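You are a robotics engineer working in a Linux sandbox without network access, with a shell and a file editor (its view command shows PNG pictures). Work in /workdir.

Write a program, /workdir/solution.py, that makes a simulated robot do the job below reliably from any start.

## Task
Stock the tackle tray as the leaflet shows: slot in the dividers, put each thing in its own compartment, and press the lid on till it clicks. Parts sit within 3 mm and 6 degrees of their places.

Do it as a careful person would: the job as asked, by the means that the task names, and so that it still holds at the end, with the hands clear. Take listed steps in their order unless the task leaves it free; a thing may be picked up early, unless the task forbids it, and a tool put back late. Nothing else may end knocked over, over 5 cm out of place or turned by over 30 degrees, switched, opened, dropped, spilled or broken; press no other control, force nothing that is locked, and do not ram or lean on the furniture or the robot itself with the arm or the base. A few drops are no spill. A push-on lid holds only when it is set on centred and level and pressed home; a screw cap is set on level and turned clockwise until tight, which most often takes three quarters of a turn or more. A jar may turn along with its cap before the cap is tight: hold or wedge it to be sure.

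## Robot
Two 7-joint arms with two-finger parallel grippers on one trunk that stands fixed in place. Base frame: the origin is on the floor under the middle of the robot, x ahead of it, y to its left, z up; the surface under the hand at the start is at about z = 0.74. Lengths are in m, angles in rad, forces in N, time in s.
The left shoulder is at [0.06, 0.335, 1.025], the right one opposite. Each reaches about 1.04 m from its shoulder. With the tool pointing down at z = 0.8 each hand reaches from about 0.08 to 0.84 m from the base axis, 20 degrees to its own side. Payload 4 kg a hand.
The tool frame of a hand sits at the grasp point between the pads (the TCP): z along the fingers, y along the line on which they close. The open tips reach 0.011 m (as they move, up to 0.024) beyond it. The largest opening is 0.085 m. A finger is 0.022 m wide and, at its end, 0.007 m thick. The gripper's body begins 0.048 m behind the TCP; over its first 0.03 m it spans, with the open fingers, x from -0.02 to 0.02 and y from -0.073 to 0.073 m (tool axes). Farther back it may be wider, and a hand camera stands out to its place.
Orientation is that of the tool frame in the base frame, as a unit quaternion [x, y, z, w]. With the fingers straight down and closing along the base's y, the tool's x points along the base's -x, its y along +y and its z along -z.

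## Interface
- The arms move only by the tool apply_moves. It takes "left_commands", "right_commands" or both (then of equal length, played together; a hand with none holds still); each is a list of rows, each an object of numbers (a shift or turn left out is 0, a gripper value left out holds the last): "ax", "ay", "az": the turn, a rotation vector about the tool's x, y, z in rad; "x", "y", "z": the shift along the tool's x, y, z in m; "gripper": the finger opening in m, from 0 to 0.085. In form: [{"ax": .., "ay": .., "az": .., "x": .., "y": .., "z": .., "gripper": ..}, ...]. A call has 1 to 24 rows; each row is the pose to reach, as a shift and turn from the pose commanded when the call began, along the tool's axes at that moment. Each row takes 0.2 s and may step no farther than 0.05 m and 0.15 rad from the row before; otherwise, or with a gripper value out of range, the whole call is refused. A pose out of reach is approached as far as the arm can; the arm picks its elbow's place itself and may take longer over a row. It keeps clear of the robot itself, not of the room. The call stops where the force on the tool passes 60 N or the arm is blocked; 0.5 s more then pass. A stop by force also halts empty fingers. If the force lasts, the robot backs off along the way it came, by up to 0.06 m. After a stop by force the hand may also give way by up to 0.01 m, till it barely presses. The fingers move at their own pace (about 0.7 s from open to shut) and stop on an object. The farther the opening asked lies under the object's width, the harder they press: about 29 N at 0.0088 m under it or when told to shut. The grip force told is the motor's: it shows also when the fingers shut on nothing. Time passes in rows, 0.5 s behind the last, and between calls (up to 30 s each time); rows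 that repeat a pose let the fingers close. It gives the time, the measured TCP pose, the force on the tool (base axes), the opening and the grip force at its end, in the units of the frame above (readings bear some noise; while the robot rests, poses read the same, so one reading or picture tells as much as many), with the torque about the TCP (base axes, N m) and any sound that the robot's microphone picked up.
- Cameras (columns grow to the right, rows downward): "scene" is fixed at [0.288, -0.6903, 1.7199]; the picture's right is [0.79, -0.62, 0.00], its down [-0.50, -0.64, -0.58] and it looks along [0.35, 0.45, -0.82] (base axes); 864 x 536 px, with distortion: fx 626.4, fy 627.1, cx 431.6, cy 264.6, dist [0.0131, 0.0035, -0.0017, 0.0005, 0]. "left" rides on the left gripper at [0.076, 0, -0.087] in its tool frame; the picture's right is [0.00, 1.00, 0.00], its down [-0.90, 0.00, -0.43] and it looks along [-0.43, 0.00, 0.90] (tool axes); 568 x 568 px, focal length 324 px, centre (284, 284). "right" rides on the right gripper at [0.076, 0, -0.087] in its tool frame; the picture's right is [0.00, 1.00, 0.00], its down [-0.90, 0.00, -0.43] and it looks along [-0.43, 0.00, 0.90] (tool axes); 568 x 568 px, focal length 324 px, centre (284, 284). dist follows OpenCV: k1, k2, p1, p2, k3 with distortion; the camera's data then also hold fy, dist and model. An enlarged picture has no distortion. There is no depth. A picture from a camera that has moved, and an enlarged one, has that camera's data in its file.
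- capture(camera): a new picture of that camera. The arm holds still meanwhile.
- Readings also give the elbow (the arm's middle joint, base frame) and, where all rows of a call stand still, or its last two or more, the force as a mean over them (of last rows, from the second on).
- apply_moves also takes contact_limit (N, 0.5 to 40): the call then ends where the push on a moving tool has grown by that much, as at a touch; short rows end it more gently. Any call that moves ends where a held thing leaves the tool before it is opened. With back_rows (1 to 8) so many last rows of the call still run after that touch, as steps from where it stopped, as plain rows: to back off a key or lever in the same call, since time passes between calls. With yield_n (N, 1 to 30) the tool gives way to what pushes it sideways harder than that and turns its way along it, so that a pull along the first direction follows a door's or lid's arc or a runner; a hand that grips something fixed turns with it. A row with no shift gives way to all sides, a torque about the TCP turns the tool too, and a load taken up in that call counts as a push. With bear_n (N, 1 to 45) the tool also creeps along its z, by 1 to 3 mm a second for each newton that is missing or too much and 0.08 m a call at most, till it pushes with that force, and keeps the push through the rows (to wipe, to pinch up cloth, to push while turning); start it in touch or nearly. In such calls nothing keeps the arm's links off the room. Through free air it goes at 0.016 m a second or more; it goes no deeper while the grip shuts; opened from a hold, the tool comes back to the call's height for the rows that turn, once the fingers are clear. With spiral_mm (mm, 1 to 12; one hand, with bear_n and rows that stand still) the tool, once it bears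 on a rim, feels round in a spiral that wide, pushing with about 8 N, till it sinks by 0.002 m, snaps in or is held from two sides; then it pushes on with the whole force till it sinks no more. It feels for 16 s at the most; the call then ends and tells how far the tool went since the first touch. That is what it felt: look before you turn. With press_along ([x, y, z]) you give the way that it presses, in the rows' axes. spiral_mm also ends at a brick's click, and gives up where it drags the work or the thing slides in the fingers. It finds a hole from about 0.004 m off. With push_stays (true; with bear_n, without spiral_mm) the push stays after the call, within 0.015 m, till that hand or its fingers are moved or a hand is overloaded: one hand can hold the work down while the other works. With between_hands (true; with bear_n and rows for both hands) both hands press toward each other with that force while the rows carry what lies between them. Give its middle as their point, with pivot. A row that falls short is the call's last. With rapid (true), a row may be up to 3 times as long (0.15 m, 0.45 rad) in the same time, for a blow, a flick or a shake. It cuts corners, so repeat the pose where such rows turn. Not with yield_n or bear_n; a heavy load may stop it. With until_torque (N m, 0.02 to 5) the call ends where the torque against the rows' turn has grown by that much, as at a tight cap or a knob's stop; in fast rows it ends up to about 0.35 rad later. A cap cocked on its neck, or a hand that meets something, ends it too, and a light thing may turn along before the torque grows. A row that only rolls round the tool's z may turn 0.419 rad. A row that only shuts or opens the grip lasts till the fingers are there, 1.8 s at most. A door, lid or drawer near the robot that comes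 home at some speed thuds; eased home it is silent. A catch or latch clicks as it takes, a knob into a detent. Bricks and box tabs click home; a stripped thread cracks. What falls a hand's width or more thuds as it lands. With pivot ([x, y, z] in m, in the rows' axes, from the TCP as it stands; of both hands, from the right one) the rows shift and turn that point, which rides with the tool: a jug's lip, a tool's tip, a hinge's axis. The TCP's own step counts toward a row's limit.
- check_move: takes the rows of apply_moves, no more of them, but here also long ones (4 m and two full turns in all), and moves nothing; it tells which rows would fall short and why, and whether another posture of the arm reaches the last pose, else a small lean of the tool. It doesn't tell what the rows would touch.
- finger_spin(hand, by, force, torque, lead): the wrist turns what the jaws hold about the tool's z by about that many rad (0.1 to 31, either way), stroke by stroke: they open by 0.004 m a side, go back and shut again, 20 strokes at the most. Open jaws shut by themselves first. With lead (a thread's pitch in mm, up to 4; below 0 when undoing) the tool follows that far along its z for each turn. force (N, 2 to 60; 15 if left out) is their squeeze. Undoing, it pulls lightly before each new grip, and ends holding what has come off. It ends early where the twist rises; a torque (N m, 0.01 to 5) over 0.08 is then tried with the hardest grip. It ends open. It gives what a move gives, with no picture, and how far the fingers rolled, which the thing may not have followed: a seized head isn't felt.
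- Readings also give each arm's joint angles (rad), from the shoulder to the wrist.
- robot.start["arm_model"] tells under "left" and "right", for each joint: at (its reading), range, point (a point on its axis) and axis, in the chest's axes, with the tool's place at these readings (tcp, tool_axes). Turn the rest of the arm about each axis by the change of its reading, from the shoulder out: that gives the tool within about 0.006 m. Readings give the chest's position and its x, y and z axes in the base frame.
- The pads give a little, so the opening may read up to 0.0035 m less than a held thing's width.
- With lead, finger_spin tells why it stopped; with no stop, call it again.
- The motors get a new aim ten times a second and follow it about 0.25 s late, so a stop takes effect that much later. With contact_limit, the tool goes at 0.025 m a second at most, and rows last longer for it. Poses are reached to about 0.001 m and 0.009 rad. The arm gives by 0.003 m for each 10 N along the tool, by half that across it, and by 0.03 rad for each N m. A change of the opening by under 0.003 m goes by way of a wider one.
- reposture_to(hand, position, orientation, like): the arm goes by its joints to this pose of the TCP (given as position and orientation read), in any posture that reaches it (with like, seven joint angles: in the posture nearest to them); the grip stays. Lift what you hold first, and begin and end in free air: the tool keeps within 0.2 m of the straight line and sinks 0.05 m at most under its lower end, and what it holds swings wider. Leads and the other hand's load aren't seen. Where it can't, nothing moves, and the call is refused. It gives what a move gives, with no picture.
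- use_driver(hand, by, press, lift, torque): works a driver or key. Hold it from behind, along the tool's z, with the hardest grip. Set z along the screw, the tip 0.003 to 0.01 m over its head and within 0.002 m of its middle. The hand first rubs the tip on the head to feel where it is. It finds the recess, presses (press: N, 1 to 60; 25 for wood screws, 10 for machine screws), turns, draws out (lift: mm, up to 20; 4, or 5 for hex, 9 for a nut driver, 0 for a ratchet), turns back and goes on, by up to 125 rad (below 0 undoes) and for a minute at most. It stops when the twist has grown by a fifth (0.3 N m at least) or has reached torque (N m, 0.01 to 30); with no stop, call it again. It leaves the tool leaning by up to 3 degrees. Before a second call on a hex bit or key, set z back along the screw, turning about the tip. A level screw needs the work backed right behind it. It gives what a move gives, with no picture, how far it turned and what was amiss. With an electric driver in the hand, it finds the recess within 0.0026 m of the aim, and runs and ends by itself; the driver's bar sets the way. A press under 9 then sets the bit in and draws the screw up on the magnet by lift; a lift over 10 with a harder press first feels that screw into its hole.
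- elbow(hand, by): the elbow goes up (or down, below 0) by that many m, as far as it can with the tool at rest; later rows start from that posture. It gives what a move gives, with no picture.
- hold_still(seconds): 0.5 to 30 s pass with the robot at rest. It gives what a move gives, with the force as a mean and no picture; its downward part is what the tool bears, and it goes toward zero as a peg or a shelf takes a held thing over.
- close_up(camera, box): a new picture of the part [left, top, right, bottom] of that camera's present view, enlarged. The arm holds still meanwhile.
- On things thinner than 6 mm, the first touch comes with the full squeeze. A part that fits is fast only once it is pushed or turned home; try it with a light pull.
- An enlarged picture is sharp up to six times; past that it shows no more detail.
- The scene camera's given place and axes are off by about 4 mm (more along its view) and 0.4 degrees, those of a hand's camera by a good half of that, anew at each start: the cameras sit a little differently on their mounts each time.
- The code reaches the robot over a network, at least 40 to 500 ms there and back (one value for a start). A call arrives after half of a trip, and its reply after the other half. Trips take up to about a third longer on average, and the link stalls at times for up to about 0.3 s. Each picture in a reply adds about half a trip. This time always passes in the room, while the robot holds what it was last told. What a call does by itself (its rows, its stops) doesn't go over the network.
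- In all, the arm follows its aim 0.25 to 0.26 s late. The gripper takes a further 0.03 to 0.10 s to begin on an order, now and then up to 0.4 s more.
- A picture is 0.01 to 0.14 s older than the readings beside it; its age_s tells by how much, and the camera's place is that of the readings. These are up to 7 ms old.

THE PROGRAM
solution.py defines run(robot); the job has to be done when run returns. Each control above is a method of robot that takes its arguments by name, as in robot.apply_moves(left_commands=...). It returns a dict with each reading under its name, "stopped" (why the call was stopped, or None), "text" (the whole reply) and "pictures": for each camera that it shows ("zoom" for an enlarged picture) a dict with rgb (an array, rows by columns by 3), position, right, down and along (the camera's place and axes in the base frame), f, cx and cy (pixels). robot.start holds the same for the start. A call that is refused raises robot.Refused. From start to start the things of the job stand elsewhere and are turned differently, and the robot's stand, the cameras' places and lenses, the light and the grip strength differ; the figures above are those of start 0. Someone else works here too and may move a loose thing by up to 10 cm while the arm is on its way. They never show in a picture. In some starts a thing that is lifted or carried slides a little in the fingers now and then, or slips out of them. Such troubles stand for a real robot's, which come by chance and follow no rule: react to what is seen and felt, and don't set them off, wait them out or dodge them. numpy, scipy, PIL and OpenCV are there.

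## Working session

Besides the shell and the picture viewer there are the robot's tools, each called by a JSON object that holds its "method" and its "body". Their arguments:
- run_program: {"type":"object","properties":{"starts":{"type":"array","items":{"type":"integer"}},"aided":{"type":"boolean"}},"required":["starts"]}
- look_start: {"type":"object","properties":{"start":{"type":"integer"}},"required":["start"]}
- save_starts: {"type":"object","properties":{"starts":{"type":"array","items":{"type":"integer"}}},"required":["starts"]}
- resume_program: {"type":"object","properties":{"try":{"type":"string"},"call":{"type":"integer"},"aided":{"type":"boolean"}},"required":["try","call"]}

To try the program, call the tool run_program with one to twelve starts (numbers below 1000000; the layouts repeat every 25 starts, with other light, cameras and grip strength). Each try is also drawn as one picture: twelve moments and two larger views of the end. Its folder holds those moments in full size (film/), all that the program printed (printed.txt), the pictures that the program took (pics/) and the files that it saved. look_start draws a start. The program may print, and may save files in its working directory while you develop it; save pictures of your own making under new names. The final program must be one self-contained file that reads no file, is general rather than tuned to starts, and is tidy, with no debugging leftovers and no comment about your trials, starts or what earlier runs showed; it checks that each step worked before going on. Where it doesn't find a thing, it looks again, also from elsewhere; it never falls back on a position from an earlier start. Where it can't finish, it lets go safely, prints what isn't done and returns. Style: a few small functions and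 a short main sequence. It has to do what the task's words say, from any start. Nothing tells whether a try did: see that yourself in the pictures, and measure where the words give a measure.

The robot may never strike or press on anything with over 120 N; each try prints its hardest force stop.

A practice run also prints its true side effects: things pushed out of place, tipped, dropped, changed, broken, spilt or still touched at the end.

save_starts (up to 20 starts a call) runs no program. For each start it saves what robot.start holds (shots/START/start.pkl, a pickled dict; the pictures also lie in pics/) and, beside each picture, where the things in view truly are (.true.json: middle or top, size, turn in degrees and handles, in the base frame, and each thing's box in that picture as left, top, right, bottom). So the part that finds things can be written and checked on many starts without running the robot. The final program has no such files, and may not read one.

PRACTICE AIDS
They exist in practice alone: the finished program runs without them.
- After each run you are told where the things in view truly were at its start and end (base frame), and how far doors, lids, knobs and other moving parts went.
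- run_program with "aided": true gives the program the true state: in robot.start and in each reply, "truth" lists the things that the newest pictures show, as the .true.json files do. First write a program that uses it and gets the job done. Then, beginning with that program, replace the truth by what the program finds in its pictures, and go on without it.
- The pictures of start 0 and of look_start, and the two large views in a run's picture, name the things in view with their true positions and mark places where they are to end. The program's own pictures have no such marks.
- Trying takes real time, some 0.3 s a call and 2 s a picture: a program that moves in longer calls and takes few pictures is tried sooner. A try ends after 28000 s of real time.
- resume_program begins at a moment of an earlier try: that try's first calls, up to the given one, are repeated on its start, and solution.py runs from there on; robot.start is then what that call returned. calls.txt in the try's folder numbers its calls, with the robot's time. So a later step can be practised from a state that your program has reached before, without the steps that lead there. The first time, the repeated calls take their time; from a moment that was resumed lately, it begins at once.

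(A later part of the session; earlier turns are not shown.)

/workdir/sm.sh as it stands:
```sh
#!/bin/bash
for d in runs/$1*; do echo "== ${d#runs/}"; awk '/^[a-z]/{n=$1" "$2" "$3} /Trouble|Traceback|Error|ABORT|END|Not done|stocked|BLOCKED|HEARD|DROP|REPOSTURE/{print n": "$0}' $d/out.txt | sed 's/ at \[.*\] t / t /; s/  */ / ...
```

```bash
cd /workdir && ./sm.sh 046 | grep -v HEARD
```

```text
== 046_start225
second bobber 40: DROP [-10.62 11.13 8. ]
second bobber 40: Trouble: let fall. t 390.9
second bobber 40: Trouble: the fingers met something. t 520.2
green crankbait 40: DROP [-9.73 -4.47 8. ]
green crankbait 40: Trouble: let fall. t 727.0
green crankbait 40: Trouble: the fingers met something. t 766.2
swivel pot 40: DROP [-8.99 2.74 8. ]
swivel pot 40: Trouble: let fall. t 902.8
second sinker 40: DROP [-13.88 -7.24 8. ]
second sinker 40: Trouble: let fall. t 998.1
pink minnow 40: DROP [-17.5 -1.24 8. ]
pink minnow 40: Trouble: let fall. t 1301.1
red crankbait 40: Trouble: the fingers took no proper hold. t 1614.2
red crankbait 40: DROP [-8.75 11.46 8. ]
red crankbait 40: Trouble: let fall. t 1704.1
red crankbait 40: ABORT
red crankbait 40: END wall 3000
== 046_start226
divider 5 : BLOCKED [-4.95 -1.12 38.99] []
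red crankbait 40: DROP [-6.76 1.16 8. ]
red crankbait 40: Trouble: let fall. t 455.1
second sinker 40: Trouble: what was held slipped out. t 725.6
second sinker 40: DROP [-6.04 5.63 8. ]
second sinker 40: Trouble: let fall. t 792.1
blue minnow 40: Trouble: what was held slipped out. t 877.1
second bobber 40: DROP [15.64 -4.16 8. ]
second bobber 40: Trouble: let fall. t 1293.4
swivel pot 40: Trouble: what was held slipped out. t 1553.3
swivel pot 40: DROP [15.95 9.05 8. ]
swivel pot 40: Trouble: let fall. t 1597.0
swivel pot 40: ABORT
swivel pot 40: END wall 3007
== 046_start227
first bobber 40: DROP [-7.37 0.17 8. ]
first bobber 40: Trouble: let fall. t 419.5
split shot pot: DROP [9.9 4.53 8. ]
split shot pot: Trouble: let fall. t 687.0
red crankbait 40: DROP [7.13 5.7 8. ]
red crankbait 40: Trouble: let fall. t 823.1
first sinker 40: DROP [-13.78 -5.54 8. ]
first sinker 40: Trouble: let fall. t 1022.0
blue minnow 40: DROP [11.58 4.15 8. ]
blue minnow 40: Trouble: let fall. t 1337.1
pink minnow 40: DROP [-9.19 -7.31 8. ]
pink minnow 40: Trouble: let fall. t 1598.7
pink minnow 40: ABORT
pink minnow 40: END wall 3000
== 046_start228
split shot pot: DROP [-9.37 -9.86 8. ]
split shot pot: Trouble: let fall. t 403.8
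first bobber 40: DROP [10.12 8.36 8. ]
first bobber 40: Trouble: let fall. t 487.6
pink minnow 40: DROP [11.14 7.09 8. ]
pink minnow 40: Trouble: let fall. t 781.5
first sinker 40: DROP [12.21 8.72 8. ]
first sinker 40: Trouble: let fall. t 907.0
first sinker 40: REPOSTURE right [1.854, -0.504, 2.154, 1.66, 0.443, 1.225, -0.375]
red crankbait 40: DROP [-19.48 -0.33 8. ]
red crankbait 40: Trouble: let fall. t 1525.8
red crankbait 40: Trouble: the fingers took no proper hold. t 1582.1
yellow crankbait 40: Trouble: what was held slipped out. t 1769.6
yellow crankbait 40: ABORT
yellow crankbait 40: END wall 3002
== 046_start230
divider 1 : Trouble: what was held slipped out. t 114.8
pink minnow 40: DROP [-13.99 7.62 8. ]
pink minnow 40: Trouble: let fall. t 531.2
split shot pot: DROP [10.97 -3.75 8. ]
split shot pot: Trouble: let fall. t 761.1
second bobber 40: DROP [19.95 7.47 8. ]
second bobber 40: Trouble: let fall. t 834.2
green crankbait 40: DROP [-15.71 6.43 8. ]
green crankbait 40: Trouble: let fall. t 1114.7
second sinker 40: DROP [-13.84 11.34 8. ]
second sinker 40: Trouble: let fall. t 1253.7
blue minnow 40: DROP [-13.35 2.14 8. ]
blue minnow 40: Trouble: let fall. t 1877.6
blue minnow 40: ABORT
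blue minnow 40: END wall 3001
== 046_start231
second bobber 40: DROP [6.22 9.68 8. ]
second bobber 40: Trouble: let fall. t 431.0
green crankbait 40: DROP [-18.19 0.97 8. ]
green crankbait 40: Trouble: let fall. t 715.7
first sinker 40: DROP [-14.71 2.76 8. ]
first sinker 40: Trouble: let fall. t 861.6
first sinker 40: REPOSTURE right [1.854, -0.496, 2.182, 1.679, 0.428, 1.194, -0.354]
blue minnow 40: DROP [-19.89 10.98 8. ]
blue minnow 40: Trouble: let fall. t 1522.9
split shot pot: DROP [15.79 -8.12 8. ]
split shot pot: Trouble: let fall. t 1723.4
split shot pot: ABORT
split shot pot: END wall 3001
== 046_start233
blue minnow 40: DROP [11.18 0.39 8. ]
blue minnow 40: Trouble: let fall. t 438.0
second bobber 40: DROP [-10.29 2.62 8. ]
second bobber 40: Trouble: let fall. t 620.9
yellow crankbait 40: DROP [ 8.2 -8.52 8. ]
yellow crankbait 40: Trouble: let fall. t 917.3
split shot pot: DROP [ 7.14 -1.12 8. ]
split shot pot: Trouble: let fall. t 1194.1
second sinker 40: DROP [-12.23 3.76 8. ]
second sinker 40: Trouble: let fall. t 1483.2
pink minnow 40: ABORT
pink minnow 40: END wall 3008
== 046_start235
second bobber 40: DROP [15.14 -4.18 8. ]
second bobber 40: Trouble: let fall. t 453.7
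blue minnow 40: DROP [18.78 10.41 8. ]
blue minnow 40: Trouble: let fall. t 766.3
swivel pot 40: DROP [-10.93 8.66 8. ]
swivel pot 40: Trouble: let fall. t 1019.5
red crankbait 40: DROP [13.24 -1.74 8. ]
red crankbait 40: Trouble: let fall. t 1337.4
first sinker 40: DROP [-7.27 -1.92 8. ]
first sinker 40: Trouble: let fall. t 1603.1
pink minnow 40: DROP [-13.15 0.95 8. ]
pink minnow 40: Trouble: let fall. t 1755.9
pink minnow 40: ABORT
pink minnow 40: END wall 3003
== 046_start236
divider 0 : Trouble: what was held slipped out. t 72.2
swivel pot 40: DROP [-16.44 10.82 8. ]
swivel pot 40: Trouble: let fall. t 468.9
second bobber 40: DROP [18.9 9.1 8. ]
second bobber 40: Trouble: let fall. t 785.4
second sinker 40: DROP [12.36 2.48 8. ]
second sinker 40: Trouble: let fall. t 1078.1
pink minnow 40: DROP [-11.46 -6.09 8. ]
pink minnow 40: Trouble: let fall. t 1205.2
red crankbait 40: DROP [16.34 -0.65 8. ]
red crankbait 40: Trouble: let fall. t 1420.8
yellow crankbait 40: Trouble: the yellow crankbait has moved. t 1594.2
yellow crankbait 40: Trouble: the fingers met something. t 1665.8
yellow crankbait 40: ABORT
yellow crankbait 40: END wall 3004
== 046_start240
split shot pot: DROP [11.02 5.72 8. ]
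split shot pot: Trouble: let fall. t 370.7
second bobber 40: DROP [-17.12 -0.75 8. ]
second bobber 40: Trouble: let fall. t 978.1
first sinker 40: DROP [-10.76 0.86 8. ]
first sinker 40: Trouble: let fall. t 1260.1
blue minnow 40: DROP [6.55 9.58 8. ]
blue minnow 40: Trouble: let fall. t 1464.2
pink minnow 40: ABORT
pink minnow 40: END wall 3001
== 046_start242
first sinker 40: DROP [-17.83 10.41 8. ]
first sinker 40: Trouble: let fall. t 424.1
first sinker 40: REPOSTURE right [1.82, -0.508, 2.119, 1.681, 0.459, 1.211, -0.387]
yellow crankbait 40: DROP [18.14 1.19 8. ]
yellow crankbait 40: Trouble: let fall. t 1045.7
blue minnow 40: Trouble: the blue minnow has moved. t 1263.8
blue minnow 40: DROP [16.65 -2.31 8. ]
blue minnow 40: Trouble: let fall. t 1311.8
swivel pot 40: DROP [17.94 9.32 8. ]
swivel pot 40: Trouble: let fall. t 1493.6
swivel pot 40: ABORT
swivel pot 40: END wall 3002
== 046_start248
: REPOSTURE left [1.986, -0.429, 2.396, 1.665, 0.314, 1.173, -0.246]
second sinker 40: DROP [17.63 -1.59 8. ]
second sinker 40: Trouble: let fall. t 516.5
swivel pot 40: DROP [11.13 -6.25 8. ]
swivel pot 40: Trouble: let fall. t 1167.7
red crankbait 40: DROP [15.6 -7.58 8. ]
red crankbait 40: Trouble: let fall. t 1269.1
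second bobber 40: DROP [ 6.77 -8.3 8. ]
second bobber 40: Trouble: let fall. t 1406.6
pink minnow 40: DROP [-13.63 5.99 8. ]
pink minnow 40: Trouble: let fall. t 1763.1
blue minnow 40: DROP [18.03 2.33 8. ]
blue minnow 40: Trouble: let fall. t 1863.9
blue minnow 40: ABORT
blue minnow 40: END wall 3002
```

```bash
cd /workdir && cat hist.py th.sh; python hist.py 046
```

```text
import sys,re,glob
def hist(run,sel):
    out={};name=None
    for l in open(run+'/out.txt'):
        m=re.match(r'([a-z ]+) (12|27|inf) \d',l)
        if m: name=m[1];continue
        if l.startswith(('lid','divider')): name=None
        if not name: continue
        o=out.setdefault(name,[]);B=[[float(x) for x in b.replace(',',' ').split()] for b in re.findall(r'\[([-\d., e+]*)\]',l)]
        if l.startswith('  inspect'): o.append('t'+re.search(r'tilt (\d+)',l)[1]+('' if sum(B[-1])/4>.52 and (B[-1][1]+B[-1][3])/2>.66 else f'?{B[0][0]:.0f}'))
        elif l.startswith('  move'): o.append(f"[{l.split()[1][0]}{float(l.split()[2]):.0f} g{float(l.split()[3])*1e3:.0f} {B[1][1]:.0f},{B[1][2]:.0f}>{B[3][1]:.0f},{B[3][2]:.0f}]")
        elif l.startswith('  laid'): o.append('L' if B[0][2]<6 else 'Lx')
        elif l.startswith('  error'): o.append('e'+'/'.join(l.split()[1:3]))
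        elif l.startswith('  drag '): o.append('DRAG')
        elif l.startswith('  leaflet'): o.append('SEEK')
        elif l.startswith('Trouble'): o.append('!'+'_'.join(l.split('.')[0].split()[-2:]))
    for n,o in out.items():
        if sel(n,o): print(run.split('start')[1],n,':',' '.join(o))
for r in sorted(glob.glob(f'runs/{sys.argv[1]}*')):
    hist(r,lambda n,o:(sum(x[0] in '[D' for x in o)>2 or any(x[0] in '!S' for x in o)) and not (r.endswith('021_start79') and n=='blue minnow'))
#!/bin/bash
# th.sh run name
sed 's/ wall .*//; s/  */ /g; s/\[ /[/g; s/ \]/]/g; s/\. / /g; s/\.\]/]/g' runs/$1/out.txt | awk -v n="$2" '/^[a-z]/{p=index($0,n)==1} p' | grep -v "${3:-released\|sighted\|plan\|RIBS}" | cut -c1-165
```

```bash
cd /workdir && sed -i 's/(12|27|inf)/(12|27|40|inf)/' hist.py && python hist.py 046 | sed 's/\[[lr][0-9]* g[0-9]* [^]]*\]/M/g'
```

```text
225 second bobber : t1 M !let_fall t87 e8.6/87.2 DRAG t115 e6.8/114.6 DRAG t114 e3.2/113.8 DRAG t115 e0.5/115.3 M !met_something t116 e0.5/115.7 M t33 M L t2 e0.8/1.6
225 green crankbait : t3 M t1 M !let_fall t26 e12.8/47.5 M !met_something t177 e12.4/176.9 DRAG t176 e5.8/176.0 M t178
225 swivel pot : t0 M !let_fall t0 e2.8/0.5 DRAG t0 e0.6/0.1
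225 second sinker : t1 M !let_fall t2 e12.6/1.7 DRAG t0 e12.3/0.3 DRAG t1 e12.7/0.6 DRAG t2 e14.1/2.3 DRAG t1 e16.0/1.2 DRAG t1 e14.6/1.3 DRAG t2 e19.2/1.8 DRAG t110 e14.4/109.7 DRAG t109 e14.6/109.4
225 pink minnow : t0 M !let_fall t147 e14.8/147.5 DRAG t146 e12.8/145.7 DRAG t147 e9.6/146.6 DRAG t137 e1.4/137.4 M t132
225 red crankbait : t1 [l-23 g34 -3,-11>-2,-12] !proper_hold t0 M t0 [r-27 g34 0,0>-0,0] !let_fall
226 red crankbait : t1 M t0 [r-0 g40 6,0>6,-0] !let_fall t6 e14.5/172.7 DRAG t0 e1.5/178.3 M t0 [r-0 g40 6,0>6,-0] L t0 e0.6/0.3
226 second sinker : t111 M t1 M !slipped_out t0?94 SEEK t1 M !let_fall t2 e8.3/1.5 DRAG t1 e0.2/0.6
226 blue minnow : t4 M !slipped_out t58?111 SEEK SEEK SEEK SEEK SEEK SEEK SEEK SEEK
226 second bobber : t2 M !let_fall t115?189 SEEK t69 e13.7/69.1 DRAG t33 e5.9/33.2 DRAG t34 e2.3/33.6 DRAG t34 e4.5/33.6 M t1 M L t1 e0.9/1.1
226 swivel pot : t1 M !slipped_out t0 M !let_fall t91 e4.3/90.5 DRAG t86 e0.5/86.3 DRAG t86 e5.3/86.5 DRAG t86 e2.4/86.2 DRAG t86 e1.4/86.3 DRAG t85 e1.6/85.1 DRAG
227 first bobber : t0 M !let_fall t69 e15.4/69.2 DRAG t68 e9.2/68.0 DRAG t68 e6.4/67.9 DRAG t69 e11.0/69.0 DRAG t68 e6.7/68.0 M t0 M L t3 e1.7/2.6
227 split shot pot : t1 M !let_fall t0 e8.9/0.4 DRAG t0 e0.9/0.4
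227 red crankbait : t1 M t0 [r-0 g40 3,0>3,-0] !let_fall t176 e17.6/179.3 DRAG t173 e3.9/178.5 M t178
227 first sinker : t0 M t1 M !let_fall t1 e17.5/1.4 DRAG t109 e8.0/108.6 DRAG t110 e0.5/110.0 DRAG t106 e1.1/106.3 DRAG t108 e1.5/108.1 DRAG t108 e1.8/107.6 DRAG t109 e1.1/108.6 DRAG t109 e0.2/109.3 DRAG
227 blue minnow : t55 M t29 M !let_fall t11 e5.3/10.8 DRAG t3 e3.8/11.5 DRAG t26 e3.4/27.0 M t0 [r-1 g33 11,0>11,-0] L t1 e2.4/1.7
227 pink minnow : t2 M t1 [r-0 g33 6,0>6,-0] !let_fall t29 e12.5/29.4 DRAG t31 e12.9/31.2 DRAG t61 e9.0/61.2 M
228 split shot pot : t1 M !let_fall t1 e7.5/0.6 DRAG t0 e1.1/0.3
228 first bobber : t1 M !let_fall t112 e8.8/112.3 DRAG t113 e4.2/113.0 DRAG t113 e0.5/113.3 DRAG t110 e0.5/109.7 DRAG t112 e0.2/111.5 DRAG t112 e0.5/111.5 DRAG t111 e1.2/111.1 DRAG t112 e1.1/112.0 DRAG t111 e0.4/111.4
228 pink minnow : t3 [r-0 g33 -3,0>0,1] !let_fall t1 e4.2/13.7 DRAG t2 e4.3/6.7 DRAG t3 e0.4/3.2
228 first sinker : t1 M !let_fall t36?113 SEEK SEEK t0?126 SEEK SEEK t0?139 SEEK SEEK t105?152 SEEK SEEK t0?165 SEEK SEEK t0?178 SEEK SEEK t85?191 SEEK SEEK
228 red crankbait : t12 M !let_fall t86 e8.4/86.6 M !proper_hold t179 e12.8/178.7 DRAG t176 e1.6/177.5 M t177
228 yellow crankbait : t5 M !slipped_out
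230 pink minnow : t1 M t1 M !let_fall t4 e8.6/16.5 DRAG t2 e2.4/11.3 DRAG t22 e0.2/21.8 M t1 M L t0 e0.7/0.7
230 split shot pot : t1 M !let_fall t0 e1.7/0.3
230 second bobber : t3 M !let_fall t33 e12.7/32.7 DRAG t30 e8.4/30.5 DRAG t30 e3.5/30.5 DRAG t31 e0.1/31.1 M L t1 e2.3/1.1
230 green crankbait : t0 M t0 M !let_fall t177 e9.4/177.8 DRAG t176 e4.5/176.7 M t177
230 second sinker : t1 M !let_fall t0 e12.2/0.5 DRAG t0 e13.9/0.2 DRAG t0 e15.1/0.2 DRAG t0 e15.1/0.0 DRAG t0 e15.6/0.1 DRAG t46?147 SEEK SEEK t18?160 SEEK SEEK t0?173 SEEK SEEK t0?186 SEEK SEEK
230 blue minnow : t4 M t5 [r-0 g33 6,11>8,7] !let_fall
231 second bobber : t0 M !let_fall t36 e6.6/36.0 DRAG t36 e6.0/35.8 DRAG t36 e0.3/35.7 DRAG t34 e0.2/34.2 DRAG t35 e1.5/34.8 DRAG t34 e1.2/33.6 DRAG t35 e0.7/34.7 DRAG t35 e0.5/35.4 DRAG t33 e0.5/32.9
231 green crankbait : t3 M !let_fall t0 e14.8/1.1 DRAG t0 e0.3/0.2
231 first sinker : t1 M !let_fall t12?100 SEEK SEEK t0?113 SEEK SEEK t0?126 SEEK SEEK t59?139 SEEK SEEK t0?152 SEEK SEEK t0?165 SEEK SEEK t109?178 SEEK SEEK
231 blue minnow : t4 [r-0 g33 -3,0>1,-0] !let_fall t25 e10.7/24.9 DRAG t20 e3.6/20.3 M t2 M L t1 e0.2/1.2
231 split shot pot : t0 M !let_fall t86 e13.0/86.1 DRAG
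233 blue minnow : t4 M t2 M !let_fall t29 e1.9/36.6 M t30 M t1 M L t0 e2.3/0.5
233 second bobber : t2 M !let_fall t69 e6.7/68.6 DRAG t67 e1.5/66.7 DRAG t69 e0.4/69.3 DRAG t69 e1.0/69.0 DRAG t68 e1.8/67.7 DRAG t69 e2.0/69.4 DRAG t68 e2.3/67.7 DRAG t69 e2.9/68.5 DRAG t70 e2.0/69.9
233 yellow crankbait : t0 M !let_fall t93?113 SEEK SEEK t64 e15.3/81.5 M t57 M t0 [r-0 g40 0,0>-0,0] L t0 e1.0/0.2
233 split shot pot : t0 M !let_fall t50 e10.9/50.5 DRAG t52 e10.8/52.1 DRAG t85 e6.0/84.7 DRAG t81 e2.1/80.6 DRAG t84 e2.2/83.9 DRAG t86 e2.1/86.2 DRAG t87 e3.3/87.3 DRAG t88 e3.4/88.4 DRAG t73 e14.3/72.8
233 second sinker : t1 M !let_fall t2 e13.8/1.9 DRAG t2 e14.9/1.9 DRAG t0 e14.2/0.2 DRAG t0 e15.6/0.3 DRAG t1 e15.2/0.7 DRAG t0 e15.2/0.2 DRAG t1 e15.5/1.4 DRAG t1 e16.0/0.6 DRAG t1 e15.8/1.3
235 second bobber : t113 M t2 M !let_fall t173 e8.8/173.2 DRAG t178?74 SEEK t111 e10.8/111.4 DRAG t112 e8.7/112.1 DRAG t112 e5.8/112.0 DRAG t113 e0.5/112.7 DRAG t113 e0.8/113.0 DRAG t113 e0.5/112.9 DRAG
235 blue minnow : t3 M !let_fall t174 e9.5/174.3 DRAG t31 e5.3/31.0 M t34 M t1 M L t1 e0.3/0.9
235 swivel pot : t0 M !let_fall t79 e9.5/78.9 DRAG t78 e9.3/77.6 DRAG t79 e9.3/78.7 DRAG t79 e9.3/78.5 DRAG t78 e9.3/78.4 DRAG t84 e10.3/84.2 DRAG t78 e9.4/78.2 DRAG t80 e9.4/79.7 DRAG t79 e8.6/78.6
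235 red crankbait : t1 M !let_fall t0 e6.1/5.0 DRAG t0 e5.4/6.5 DRAG t0 e1.5/5.7 DRAG t0 e2.6/0.4 DRAG t0 e1.0/1.8
235 first sinker : t109 M t1 M !let_fall t1 e8.8/1.1 DRAG t1 e0.7/1.0
235 pink minnow : t29 M t0 M !let_fall t21 e17.5/20.9 DRAG
236 swivel pot : t0 M t0 M !let_fall t147?79 SEEK t86 e11.2/85.7 DRAG t86 e5.9/86.3 DRAG t86 e2.2/86.1 DRAG t86 e2.5/86.0 DRAG t86 e0.5/85.8 DRAG t85 e6.1/85.5 DRAG t86 e2.6/86.2 DRAG
236 second bobber : t114 M t1 M !let_fall t69 e4.8/68.9 DRAG t68 e3.9/67.8 DRAG t71 e5.6/71.4 DRAG t68 e8.4/67.5 DRAG t68 e6.0/68.3 DRAG t68 e1.1/67.7 DRAG t68 e1.3/67.9 DRAG t67 e0.6/67.3 DRAG
236 second sinker : t0 M !let_fall t1 e10.2/0.7 DRAG t2 e1.7/1.6
236 pink minnow : t1 M t1 M !let_fall t2 e12.5/1.9 DRAG t4 e1.0/3.7
236 red crankbait : t175 M t56 M t39 M t0 [r-0 g40 3,0>3,-0] !let_fall t0 e7.8/41.2 DRAG t0 e3.5/13.8 DRAG t0 e0.5/0.6
236 yellow crankbait : t0 M t0 M !has_moved t96?169 SEEK t0 M !met_something t0 M t0 M
240 split shot pot : t25 M !let_fall t0?68 SEEK SEEK t0?81 SEEK SEEK t0?94 SEEK t0?97 SEEK SEEK t154?110 SEEK SEEK t175?123 SEEK SEEK t95?136 SEEK SEEK
240 second bobber : t2 M !let_fall t68 e12.2/68.3 DRAG t67 e9.8/66.5 DRAG t69 e7.3/68.7 DRAG t69 e0.5/69.1 DRAG t69 e0.6/69.4 DRAG t70 e0.9/70.1 DRAG t69 e0.5/69.4 DRAG t69 e0.6/69.5 DRAG t68 e1.0/67.6
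240 first sinker : t1 M !let_fall t0 e13.1/0.4 DRAG t0 e12.5/0.3 DRAG t0 e7.7/0.1 DRAG t0 e0.7/0.2
240 blue minnow : t1 M t1 M !let_fall t36 e19.8/35.8 DRAG t4 e14.3/4.5 DRAG t2 e1.6/2.4
242 first sinker : t0 M !let_fall t73?68 SEEK SEEK t79?81 SEEK SEEK t0?94 SEEK SEEK t0?107 SEEK SEEK t0?120 SEEK SEEK t0?133 SEEK SEEK t0?146 SEEK SEEK
242 yellow crankbait : t0 M !let_fall t0 e13.4/16.7 DRAG t0 e2.6/0.6 DRAG t0 e1.1/0.1
242 blue minnow : t12 M t2 M !has_moved t5 M !let_fall t173 e16.4/176.9 DRAG t1 e4.4/1.1 DRAG t1 e1.2/1.4
242 swivel pot : t0 M !let_fall t112?194 SEEK t86 e11.5/85.5 DRAG t86 e13.4/85.9 DRAG t88 e14.6/88.2 DRAG t87 e14.5/87.1 DRAG t89 e15.9/88.6 DRAG t87 e16.3/87.5 DRAG t87 e16.5/87.5 DRAG t87 e16.6/87.2
248 second sinker : t102 M t1 M !let_fall t97?72 SEEK SEEK t0?85 SEEK SEEK t0?98 SEEK SEEK t80?111 SEEK SEEK t87?124 SEEK SEEK t0?137 SEEK SEEK t0?150 SEEK SEEK
248 swivel pot : t0 M !let_fall t0 e10.5/0.0 DRAG t0 e0.2/0.1
248 red crankbait : t0 [l-0 g40 0,0>-0,0] !let_fall t0 e6.7/7.4 DRAG t0 e0.3/0.9
248 second bobber : t1 M !let_fall t114 e7.9/114.0 DRAG t112 e5.9/111.8 DRAG t114 e0.3/114.1 DRAG t113 e0.1/113.3 DRAG t114 e0.9/114.3 DRAG t113 e0.6/113.0 DRAG t113 e0.4/112.6 DRAG t112 e0.6/112.4 DRAG t112 e0.2/112.3
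248 pink minnow : t1 M t22 M !let_fall t2 e2.7/5.6 DRAG t1 e1.1/1.3
248 blue minnow : t0 [l-0 g33 -3,6>-3,6] !let_fall
```

```bash
cd /workdir && for r in 036 ; do python hist.py $r | grep slipped | sed 's/\[[lr][-0-9]* g[0-9]* [^]]*\]/M/g'; done; ls runs | cut -d_ -f1 | uniq -c | tail -26 | tr '\n' ';'; cat src/e_find.py
```

```text
200 red crankbait : t3 M !slipped_out t27 e13.0/38.8 DRAG t178 e4.6/179.8 M t178 t177 t178 M t1 M L t0 e0.8/1.0 t0 e1.1/0.7
204 pink minnow : t3 M !slipped_out t12 t12 M t16 M L t1 e1.0/1.5 t2 e1.2/2.1
204 blue minnow : t163 t165 t160 M t128 M t24 M t41 M t40 M t43 M t32 M !slipped_out t29 M t3 M L t1 e0.6/1.0 t1 e0.3/0.8
214 green crankbait : t1 M !slipped_out t95?130 SEEK t175 t176 t175 M t56 M t1 M L t0 e1.5/0.9 t0 e1.6/0.8
214 red crankbait : t0 M !slipped_out !slipped_out t0 e13.2/6.1 DRAG t0 e14.6/0.7 DRAG t0 e14.9/1.1 DRAG t0 e15.1/1.8 DRAG t0 e15.1/2.0 DRAG t1 e15.2/1.1 DRAG t0 e15.3/0.4 DRAG t0 e15.6/0.5 DRAG t0 e15.3/0.1 t0 e15.4/0.8
224 first bobber : t1 M !slipped_out t160?122 SEEK t113 t112 M !has_moved t113 M t32 M L t1 e0.8/1.2 t0 e0.7/0.2
     12 019;      3 020;     12 021;     12 024;     12 025;      1 026;      1 027;      1 028;      1 029;      1 030;      1 031;      1 032;      1 033;     12 034;     12 035;     12 036;      1 037;      1 038;      1 039;      1 040;      1 041;      1 042;      1 043;      1 044;      1 045;     12 046;# ---------------------------------------------------------------- finding the tackle

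# Spots to look at, from the tray's middle.
BESIDE_TRAY = [(-0.3, -0.02), (-0.2, 0.1), (-0.35, 0.26), (-0.2, 0.34), (0.02, 0.32), (0.08, 0.16)]
ELSEWHERE = [(0.14, 0.42), (-0.1, 0.5), (0, -0.06), (-0.18, -0.14)]


@dataclass(eq=False)
class Thing:
    name: str
    shape: Shape
    colour: str
    lane: int
    span: tuple                   # the slots between which its compartment lies
    pose: np.ndarray = None       # where it was last seen or put
    error: np.ndarray = None      # how far it was then shifted and turned from its place
    botched: tuple = ()           # the tool's poses in the last tries to take it that came to nothing
    searches: int = 0
    moves: int = 0
    corrections: int = 0
    doubted: bool = False         # whether the last look before gripping it missed it
    waits: bool = False           # whether it is left until its neighbours are out of the way
    done: bool = False

    @property
    def compartment(self):
        """The corners of its compartment, in the tray's frame."""
        ends = np.clip(SLOT * np.array(self.span) + (0.001, -0.001), WALL - TRAY_HALF[1], TRAY_HALF[1] - WALL)
        return box(((WALL - LANE) / 2, ends[0], FLOOR - RIM), ((LANE - WALL) / 2, ends[1], FLOOR - RIM)) + self.lane * LANE * X

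    @property
    def place(self):
        """Its pose in the tray's frame: in the middle of its compartment, head to the left."""
        return frame(self.compartment.mean(0) - self.shape.hull[:, 2].min() * Z, turn(np.pi / 2 * Z))

    @property
    def grip(self):
        """The point at which the fingers take it; a pot is taken by whichever end is up."""
        return placed(self.pose, self.shape.grip * (self.pose[2, 2] if self.shape is POT else 1))

    def houses(self, tray, pose):
        return (abs(between(tray, pose)[:2] - self.place[:2, 3]) < np.ptp(self.compartment, axis=0)[:2] / 2).all()

    def covers(self, point):
        if self.pose is None:
            return False
        rim = cv2.convexHull(np.float32(placed(self.pose, self.shape.hull)[:, :2]))
        return cv2.pointPolygonTest(rim, point[:2].tolist(), True) > -0.006

    def measure(self, tray):
        shift, angle = between(tray @ self.place, self.pose).reshape(2, 3)
        self.error = np.linalg.norm([shift * [1, 1, 0], swing(Z, self.pose[:3, 2]) if self.shape.round else angle], axis=1)


def leaflet():
    return [Thing("blue minnow", MINNOW, "blue", 1, (0, 3)), Thing("pink minnow", MINNOW, "pink", 1, (-3, 0)),
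            Thing("red crankbait", CRANKBAIT, "red", 0, (1, 3)), Thing("yellow crankbait", CRANKBAIT, "yellow", 0, (-1, 1)),
            Thing("green crankbait", CRANKBAIT, "green", 0, (-3, -1)),
            Thing("first bobber", BOBBER, "red", -1, (2, 3)), Thing("second bobber", BOBBER, "red", -1, (1, 2)),
            Thing("first sinker", SINKER, "lead", -1, (0, 1)), Thing("second sinker", SINKER, "lead", -1, (-1, 0)),
            Thing("split shot pot", POT, "lead", -1, (-2, -1)), Thing("swivel pot", POT, "blue", -1, (-3, -2))]


def bare_map(view, paint):
    """Where a view shows the bare mat, or the bare wood."""
    return paint_map(view.rgb, paint, 0) * (1 - np.max([paint_map(view.rgb, other, 1) for other in ("green", "yellow", "red")], axis=0))


def sightings(view, grid, where, shape, colour):
    """Likely poses of one kind of thing in a wide view, each with its agreement and how it stands out from the bench."""
    points, size, spots = grid.points(MAT + 0.008), 0.3 * shape.width / grid.cell, []
    for paint, most in ((colour, 6), ("white", 2))[:1 + (shape is POT or shape is BOBBER)]:      # these are white underneath
        likeness = sample(paint_map(view.rgb, paint, 1), view.project(points))
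        response = (cv2.GaussianBlur(likeness, (0, 0), size) - cv2.GaussianBlur(likeness, (0, 0), 2.5 * size)) * view.shows(points)
        peaks = np.argwhere(where & (response > 0.12) & (response == ndimage.maximum_filter(response, int(0.03 / grid.cell))))
        spots += sorted(map(tuple, peaks), key=lambda peak: -response[peak])[:most]
    bare = np.maximum(bare_map(view, "mat"), bare_map(view, "wood"))
    for pose, agreement in (search_lying([view], shape, colour, points[spot], rounds=12) for spot in spots):
        rim, inward = outline(view, pose, shape.hull)
        outside, inside = (sample(bare, view.project(placed(pose, rim)) + step * inward).mean() for step in (-5, 4))
        yield pose, agreement.mean(), outside - inside


class Tackle:
    """The things to be stocked, and a map of the bench round them."""

    def __init__(self, bench):
        self.bench, self.things, self.mistaken = bench, leaflet(), []
        self.origin = bench.tray[:3, 3] * [1, 1, 0]
        self.grid = Grid(self.origin + 0.1 * Y, np.array([0.36, 0.56]))
        self.mat, self.wood = np.zeros((2, *self.grid.shape), np.uint8)     # where they were seen bare
        self.ground = self.clutter = None

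    def chart(self):
        """Look the bench over, if that has not been done yet."""
        if self.ground is None:
            self.survey(BESIDE_TRAY, tray_too=False)

    def survey(self, spots, least=0.4, tray_too=True):
        """Look at spots of the bench for the things whose whereabouts are unknown."""
        views = []
        for x, y in spots:
            arm, point = self.bench.left if y > 0.02 else self.bench.right, self.origin + (x, y, MAT)
            self.bench.make_way(arm, point)
            arm.face(point, 0.32, slant=-0.2)
            views.append(arm.snap())
        self.map_ground(views)
        extent = morph(self.mat, cv2.MORPH_DILATE, 100) | morph(self.wood, cv2.MORPH_DILATE, 50)
        tray = self.grid.fill(np.zeros_like(extent), placed(self.bench.tray, 1.15 * TRAY_RIM), 1)
        self.assign(views, [extent > tray] + [tray > 0] * tray_too, least)
        self.clutter[morph(self.heights(self.things), cv2.MORPH_DILATE, 25) > 0] = 0

    def seek(self, thing):
        """Look for a thing round where it was last, then all over the bench."""
        last, thing.pose = thing.pose, None
        thing.searches += 1
        if last is not None:
            self.mistaken.append((thing.shape, last))
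            self.survey([last[:2, 3] - self.origin[:2]], least=0.55)
        if thing.pose is None:
            self.survey(CHANCE.normal(BESIDE_TRAY + ELSEWHERE, 0.02))

    def map_ground(self, views):
        """Chart the table, the mat, the rack and the leaflet; whatever else hides wood or mat is clutter."""
        grid = self.grid
        for view, (paint, bare, z) in itertools.product(views, (("mat", self.mat, MAT), ("wood", self.wood, TABLE))):
            seen = (sample(bare_map(view, paint), view.project(grid.points(z))) > 0.5) & view.shows(grid.points(z))
            bare |= morph(seen.astype(np.uint8), cv2.MORPH_OPEN, 15)
        points, pieces = grid.points(TABLE), ndimage.label(self.mat)[0]
        self.ground = grid.fill(np.float32(points[..., 2]), points[pieces == np.bincount(pieces[pieces > 0]).argmax()], MAT)
        self.clutter = morph(1 - np.where(self.ground > (TABLE + MAT) / 2, self.mat, self.wood), cv2.MORPH_OPEN, 7)
        self.ground = morph(self.ground, cv2.MORPH_DILATE, 5)
        for pose in self.bench.rack:
            grid.fill(self.ground, placed(pose, HOLDER), MAT + 0.012)
        large = points[morph(self.clutter, cv2.MORPH_OPEN, 70) > 0] - self.origin
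        behind = large[(large[:, 0] > 0.125) & (large[:, 0] < 0.26) & (abs(large[:, 1] - 0.22) < 0.12)]
        foot_x = behind[:, 0].min(initial=0.26)
        left_y = behind[behind[:, 0] < foot_x + 0.05, 1].max(initial=0.1) + 0.005
        for step in range(8):     # the leaflet leans back
            grid.fill(self.ground, self.origin + box((foot_x + 0.012 * step, -0.3, 0), (0.36, left_y, 0)), RIM + 0.033 * step)
        print('  leaflet',foot_x,left_y,[v.n for v in views])

    def heights(self, things):
        heights = np.zeros(self.grid.shape, np.float32)
        for corners in (placed(thing.pose, thing.shape.hull) for thing in things if thing.pose is not None):
            self.grid.fill(heights, corners, corners[:, 2].max())
        return heights

    def assign(self, views, regions, least):
        """Give each lost thing the best sighting that no other thing accounts for."""
        leads = [(self.merit(thing, *sighting), sighting[0], thing)
                 for thing, view, region in itertools.product(self.things, views, regions) if thing.pose is None
                 for sighting in sightings(view, self.grid, region, thing.shape, thing.colour)]
        for merit, pose, thing in sorted(leads, key=lambda lead: -lead[0]):
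            if merit > least and thing.pose is None and not any(other.covers(pose[:3, 3]) for other in self.things):
                thing.pose = pose
                print('  sighted',thing.name,round(merit,2),show(pose))

    def merit(self, thing, pose, agreement, contrast):
        """How much a sighting counts. A large thing goes before a small one that fits a part of it."""
        refuted = sum(shape is thing.shape and apart(pose, old)[0] < 0.02 for shape, old in self.mistaken)
        contrast = 0.3 if self.bench.in_tray(pose) else contrast
        return agreement + 0.4 * (contrast - 0.5) + 4 * (thing.shape.width - 0.025) - 0.08 * refuted

    def ground_under(self, thing):
        """The lowest and the highest ground on which the thing may be lying."""
        if self.bench.in_tray(thing.pose):
            return FLOOR, FLOOR
        points = np.r_[thing.shape.hull, skin(thing.shape.hull, 50)[:, :3]]
        heights = self.grid.read(self.ground, placed(thing.pose, points + 0.006 * unit(points)))
        return min(heights.min(), MAT), min(heights.max(), MAT + 0.012)

    def inspect(self, thing):
        """Measure a thing's pose in two close views; tells whether it is there."""
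        point, views = thing.pose[:3, 3], []
        arm, inside = self.bench.arm_for(point), self.bench.in_tray(thing.pose)
        twists = np.array([1.57, -1.57]) - bearing(point - arm.shoulder) if inside else np.array([1.9, -1.9])
        for twist in sorted(twists, key=lambda twist: -twist * arm.roll(arm.aim)):
            arm.face(point, 0.19, twist, -0.27 if inside else -0.35)
            views.append(arm.snap(point, np.ptp(thing.shape.hull, axis=0).max() + 0.08))
        pose, agreement = search_lying(views, thing.shape, thing.colour, point, self.ground_under(thing))
        if agreement.mean() < 0.75 and thing.colour != "lead":       # it may have come to rest on top of something
            perched = search_lying(views, thing.shape, thing.colour, point, (MAT, RIM))
            if perched[1].mean() > agreement.mean() + 0.1:
                pose, agreement = perched
        print('  inspect',arm.side,[v.n for v in views],show(pose),'tilt',round(tilt(pose)),'moved',(pose-thing.pose)[:3,3]*1e3,agreement.ravel());note('inspect',thing.name,views,pose)
        if agreement.mean() < 0.52 or agreement[:, 1].mean() < 0.66:
            return False
        thing.pose = pose
        if inside:
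            self.bench.tray = self.bench.refit_tray(*views)
            for twin in self.things:
                if twin.shape is thing.shape and twin.colour == thing.colour and not twin.done and twin.houses(self.bench.tray, pose):
                    thing.span, twin.span = twin.span, thing.span
        return True
```

```bash
cd /workdir && cat src/d_shape.py
```

```text
# ---------------------------------------------------------------- what things look like

# A paint's direction in the plane of log(red/green) and log(blue/green), its spread (degrees) and least strength.
HUES = {"red": (-5, 14, 0.45), "pink": (34, 23, 0.3), "blue": (100, 62, 0.38), "yellow": (-84, 18, 0.45), "teal": (155, 20, 0.3),
        "green": (-138, 24, 0.48), "orange": (-38, 17, 0.75), "peach": (-30, 22, 0.35),
        "mat": (-148, 40, 0.12), "wood": (-42, 25, 0.25)}


def soft(value):
    return np.clip(0.5 + value, 0, 1).astype(np.float32)


def morph(image, operation, size):
    size = int(size) // 2 * 2 + 1
    return cv2.morphologyEx(image, operation, cv2.getStructuringElement(cv2.MORPH_ELLIPSE, (size, size)))


def paint_map(rgb, paint, scale):
    """How much each pixel looks like the paint, from 0 to 1; scale is in pixels per mm."""
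    logs = np.log(cv2.GaussianBlur(rgb, (0, 0), max(0.6, 0.25 * scale)) + 6)
    light, chroma = logs.max(2), logs[..., 0] - logs[..., 1] + 1j * (logs[..., 2] - logs[..., 1])
    if paint in HUES:
        hue, spread, least = HUES[paint]
        chroma = chroma * np.exp(-1j * np.radians(hue))
        likeness = soft(3 * (chroma.real / least - 1)) * soft((spread - abs(np.angle(chroma, deg=True))) / 6)
        return morph(likeness, cv2.MORPH_CLOSE, 3 * scale)
    if paint == "spot":
        return soft(morph(light, cv2.MORPH_BLACKHAT, 5 * scale) - 0.6)
    if paint == "edges":
        return soft(5 * morph(light, cv2.MORPH_GRADIENT, 5 * scale) - 1)
    if paint == "brass":
        golden = np.maximum(-chroma.imag - 0.9 * abs(chroma.real), 0)
        return morph(soft(7 * morph(golden, cv2.MORPH_TOPHAT, 3 * scale) - 1), cv2.MORPH_DILATE, 3 * scale)
    grey = soft((0.16 - abs(chroma - 0.02 - 0.02j)) / 0.12)
    light = light - np.median(light)
    if paint == "lead":
        return 0.6 * grey + 0.4 * soft(-2.5 * light - 0.6)
    return np.maximum(grey * soft(2 * light + 1), soft(3 * (logs.min(2) - np.median(logs.max(2))) - 0.5))


def lathe(profile, sides=24):
    """Corners of a body turned about z, from its profile of (z, radius) in mm."""
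    angles = np.arange(sides) * 2 * np.pi / sides
    return 1e-3 * np.array([(r * np.cos(a), r * np.sin(a), z) for z, r in profile for a in angles])


def ball(radius):
    return lathe([(radius * np.cos(a), radius * np.sin(a)) for a in np.linspace(0.15, np.pi - 0.15, 11)])


def skin(corners, count):
    """Samples of a convex body's surface: rows of point and normal, the normal as long as the sample's area."""
    middle, half = (corners.max(0) + corners.min(0)) / 2, np.ptp(corners, axis=0) / 2
    z, angle = np.linspace(1, -1, 2 * count + 1)[1::2], 2.39996 * np.arange(count)
    rays = half * np.c_[np.sqrt(1 - z * z) * np.cos(angle), np.sqrt(1 - z * z) * np.sin(angle), z]
    planes = ConvexHull(corners - middle).equations
    nearness = rays @ planes[:, :3].T / -planes[:, 3]
    normals, reach = planes[nearness.argmax(1), :3], 1 / nearness.max(1, keepdims=True)
    areas = 4 * np.pi / count * half.prod() * reach ** 2 / (rays * normals).sum(1, keepdims=True)
    return np.c_[middle + rays * reach, normals * areas]


@dataclass
class Shape:
    """A thing in its own frame, as it is to lie in the tray: z up, and x along it toward its head."""
    hull: np.ndarray
    patches: list                 # (paint, surface samples, weight); paint None is the thing's own colour
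    grip: np.ndarray              # where the fingers take it
    depth: float                  # how far their tips go past that point
    width: float                  # across the fingers
    opening: float                # at which the fingers let it go without wedging in its lane
    steady: bool                  # whether it rights itself from a slight tilt
    round: bool = True


def lure(profile, thickness, spot, eye, bill, grip, depth, opening):
    """A lure on its flank, with a white belly and bill toward y, and a dark spot and an eye on either side."""
    def pair(middle, radii):
        dome = skin(ball(1) * radii, 40)[:20] + 1e-3 * np.r_[middle, 0, 0, 0]
        return np.r_[dome, dome * [1, 1, -1, 1, 1, -1]]

    radius = max(ring[1] for ring in profile)
    hull = lathe(profile, 16)[:, ::-1] * [1, 1, thickness / 2 / radius]
    body = skin(hull, 600)
    belly = unit(body[:, 4:])[:, 0]
    plate = 1e-3 * np.array([(x, y + side, z * up) for x, y, z in bill for side in (-0.7, 0.7) for up in (-1, 1)])
    patches = [(None, body[belly < 0.7], 1), ("white", body[belly > 0.8], 1),
               ("white", skin(plate, 60), 2), ("edges", skin(ball(1.5) + plate[2:].mean(0), 20), 25),
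               ("spot", np.r_[pair(*spot), pair(eye, (1.2, 1.2, 0.4))], 12), ("brass", pair(eye, (2.6, 2.6, 0.8)), 3)]
    return Shape(hull, patches, grip * X, depth, 2e-3 * radius, opening, steady=thickness < 1.5 * radius, round=False)


def bobber():
    body, button = skin(ball(14.5), 500), skin(ball(3.3) + 0.0145 * Z, 120)
    patches = [(None, body[:250], 1), ("white", body[250:], 0.5), ("white", button[:45], 4)]
    return Shape(ball(14.5), patches, grip=0 * Z, depth=0.0063, width=0.029, opening=0.030, steady=False)


def sinker():
    hull = lathe([(-10, 8.5), (-8.7, 9.9), (-7, 10.4), (0, 9.2), (7, 7.2), (13.5, 3.3)])
    patches = [(None, skin(hull, 400), 1), ("brass", skin(ball(2) + 0.016 * Z, 40), 8)]
    return Shape(hull, patches, grip=-0.002 * Z, depth=0.007, width=0.0205, opening=0.025, steady=True)


def pot():
    cap, body = lathe([(4.2, 16.45), (10, 16.45), (10.8, 15.8)]), lathe([(-11, 15.3), (4.2, 15.8)])
    top, rest = skin(cap, 600), skin(body, 400)
    patches = [(None, top[unit(top[:, 3:])[:, 2] > -0.5], 1), ("white", rest[unit(rest[:, 3:])[:, 2] < 0.5], 0.5)]
    return Shape(np.r_[cap, body], patches, grip=0.008 * Z, depth=0.005, width=0.033, opening=0.04, steady=True)


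def plate():
    """A divider that lies on its face."""
    hull = DIVIDER[:, [0, 2, 1]]
    return Shape(hull, [(None, skin(hull, 1200), 0.75)], grip=0 * Z, depth=0.001, width=0.0573, opening=0.0655, steady=True, round=False)


MINNOW = lure([(-52, 1.6), (-38, 4.8), (-28, 6.5), (-18, 7.8), (-8, 8.8), (6, 9.5), (22, 9), (32, 7.9), (42, 5.6), (49, 1.8)],
              thickness=16.4, spot=[(14.3, -1.9, 7.9), (2.3, 1.2, 0.1)], eye=(40.3, -2.1, 6.2),
              bill=[(46.3, 3.5, 3.3), (55.3, 8, 5.2)], grip=0.004, depth=0.007, opening=0.023)
CRANKBAIT = lure([(-31.6, 2), (-18, 7.5), (-8, 10.8), (0, 12.5), (6, 13), (12, 12.3), (17, 10.5), (22, 7.3), (25.5, 2.5)],
                 thickness=18, spot=[(5.7, -2.7, 8.6), (1.4, 1.8, 0.1)], eye=(20.6, -2.4, 7.2),
                 bill=[(23.7, 4.7, 4), (33.2, 9.3, 7)], grip=0.0135, depth=0.0057, opening=0.028)
BOBBER, SINKER, POT, PLATE = bobber(), sinker(), pot(), plate()


class Evidence:
    """What one view says for and against poses of a shape near a point."""

    def __init__(self, view, shape, colour, point):
        self.shape, self.inverse, self.focal = shape, np.linalg.inv(view.pose), np.float32(view.focal)
        scale = 1e-3 * view.focal / np.linalg.norm(point - view.pose[:3, 3])
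        length = int(1e3 * np.ptp(shape.hull, axis=0).max() * scale)
        side = length + int(70 * scale)
        corner = np.round(view.project(point) - side / 2)
        window = np.indices((side, side)).T + corner
        rgb, free = sample(view.rgb, window), sample(view.free, window).astype(np.float32)
        self.centre, self.patches = (view.centre - corner).astype(np.float32), []
        for paint, samples, weight in shape.patches:
            likeness = paint_map(rgb, paint or colour, scale)
            likeness = (likeness - np.maximum(0.4, cv2.blur(likeness, (2 * length,) * 2))) * free
            self.patches.append((cv2.GaussianBlur(weight * likeness, (0, 0), 0.4 * scale), samples.astype(np.float32)))
        logs = cv2.GaussianBlur(np.log(rgb + 10), (0, 0), max(0.7, 0.4 * scale))
        slope = np.stack(np.gradient(logs, axis=(1, 0)), -1) * scale
        slope = np.take_along_axis(slope, (slope ** 2).sum(3, keepdims=True).argmax(2, keepdims=True), 2)[:, :, 0]
        self.slope = (slope / (np.linalg.norm(slope, axis=2, keepdims=True) + 0.15) * free[..., None]).astype(np.float32)

    def pixels(self, local, points):
        points = points.astype(np.float32) @ local[:, :3, :3].transpose(0, 2, 1) + local[:, None, :3, 3]
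        return points[..., :2] * (self.focal / points[..., 2:]) + self.centre

    def agreement(self, poses):
        """For each pose, how well the paints and the outline agree with the view; each is about 1 at best."""
        local = (self.inverse @ poses).astype(np.float32)
        eye = -unit((local[:, None, :3, 3] @ local[:, :3, :3])[:, 0])
        paint = sum((sample(likeness, self.pixels(local, samples[:, :3])) * np.maximum(eye @ samples[:, 3:].T, 0)).sum(1)
                    for likeness, samples in self.patches)
        hull = self.pixels(local, self.shape.hull)
        rim = np.take_along_axis(hull, (COMPASS @ hull.transpose(0, 2, 1)).argmax(2)[..., None], 1)
        sides = np.roll(rim, -1, 1) - rim
        edge = sum(abs((sample(self.slope, rim + k * sides)[..., ::-1] * sides) @ np.float32([1, -1])).sum(1) for k in (0.17, 0.5, 0.83))
        return paint / (0.45 * np.ptp(self.shape.hull, axis=0)[:2].prod()), edge / (2.2 * np.linalg.norm(sides, axis=2).sum(1))


COMPASS = np.float32([(np.cos(a), np.sin(a)) for a in np.arange(32) * np.pi / 16])
CHANCE = np.random.default_rng(0)


def jiggled(poses, spread, count):
    """So many random variations of each pose, most of them small."""
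    steps = CHANCE.normal(size=(len(poses) * count, 6)) * CHANCE.random((len(poses) * count, 6)) ** 2 * spread
    return np.repeat(poses, count, 0) @ frame(steps[:, :3], turn(steps[:, 3:]))


def search(views, shape, colour, poses, spread, prior, rounds=30):
    """Climb from the poses to the one that agrees best with the views; gives it and its agreement with each."""
    evidence = [Evidence(view, shape, colour, poses[:, :3, 3].mean(0)) for view in views]

    def merit(poses):
        return np.mean([sum(one.agreement(poses)) for one in evidence], axis=0) / 2 - prior(poses)

    values = merit(poses)
    for part in np.linspace(0, 1, rounds):
        keep = np.argsort(-values)[:int(40 * 0.06 ** part)]
        poses, values, count = poses[keep], values[keep], 240 // len(keep)
        tried = jiggled(poses, np.multiply(spread, 0.15 ** part), count)
        merits = merit(tried)
        best = merits.reshape(-1, count).argmax(1) + count * np.arange(len(keep))
        better = merits[best] > values
        poses[better], values[better] = tried[best[better]], merits[best[better]]
    pose = poses[values.argmax()]
    return pose, np.array([one.agreement(pose[None]) for one in evidence])[..., 0]


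def foot(shape, poses):
    """The height of a shape's lowest point."""
    return poses[..., 2, 3] + (poses[..., 2, :3] @ shape.hull.T).min(-1)


def search_lying(views, shape, colour, point, ground=(TABLE, FLOOR), rounds=30):
    """The pose of a thing that lies near the point, any way up, on ground between two heights."""
    count = 1200
    rolls = CHANCE.uniform(-np.pi, np.pi, (count, 1)) * (np.arange(count)[:, None] % 3 > 0)
    poses = frame(point + CHANCE.normal(size=(count, 3)) * 0.005, turn(CHANCE.uniform(-np.pi, np.pi, (count, 1)) * Z) @ turn(rolls * X))
    poses[:, 2, 3] += CHANCE.uniform(*ground, count) - foot(shape, poses)
    steadiness = 0.05 if shape.steady and np.ptp(ground) < 0.002 else 0.01

    def prior(poses):
        height, tilt = foot(shape, poses), np.arccos(np.clip(poses[:, 2, 2], -1, 1))
        afloat = abs(height - np.clip(height, ground[0] - 0.001, ground[1] + 0.001))
        return np.minimum(30 * afloat, 0.25) + steadiness * np.minimum(tilt / 0.12, 1)

    pose, agreement = search(views, shape, colour, poses, [0.005] * 3 + [0.6, 0.3, 0.3], prior, rounds)
    if shape.round or len(views) < 2:
        return pose, agreement
    # A lure has much the same outline when it is rolled over or turned end for end.
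    turns = Rotation.from_euler("ZX", list(itertools.product((0, np.pi), np.arange(24) * np.pi / 12))).as_matrix()
    poses = np.r_[pose[None], jiggled(pose @ frame(axes=turns), [0.005, 0.001, 0.001, 0.2, 0.02, 0.02], 15)]
    return search(views, shape, colour, poses, [0.002] * 3 + [0.3, 0.05, 0.05], prior, 15)
```

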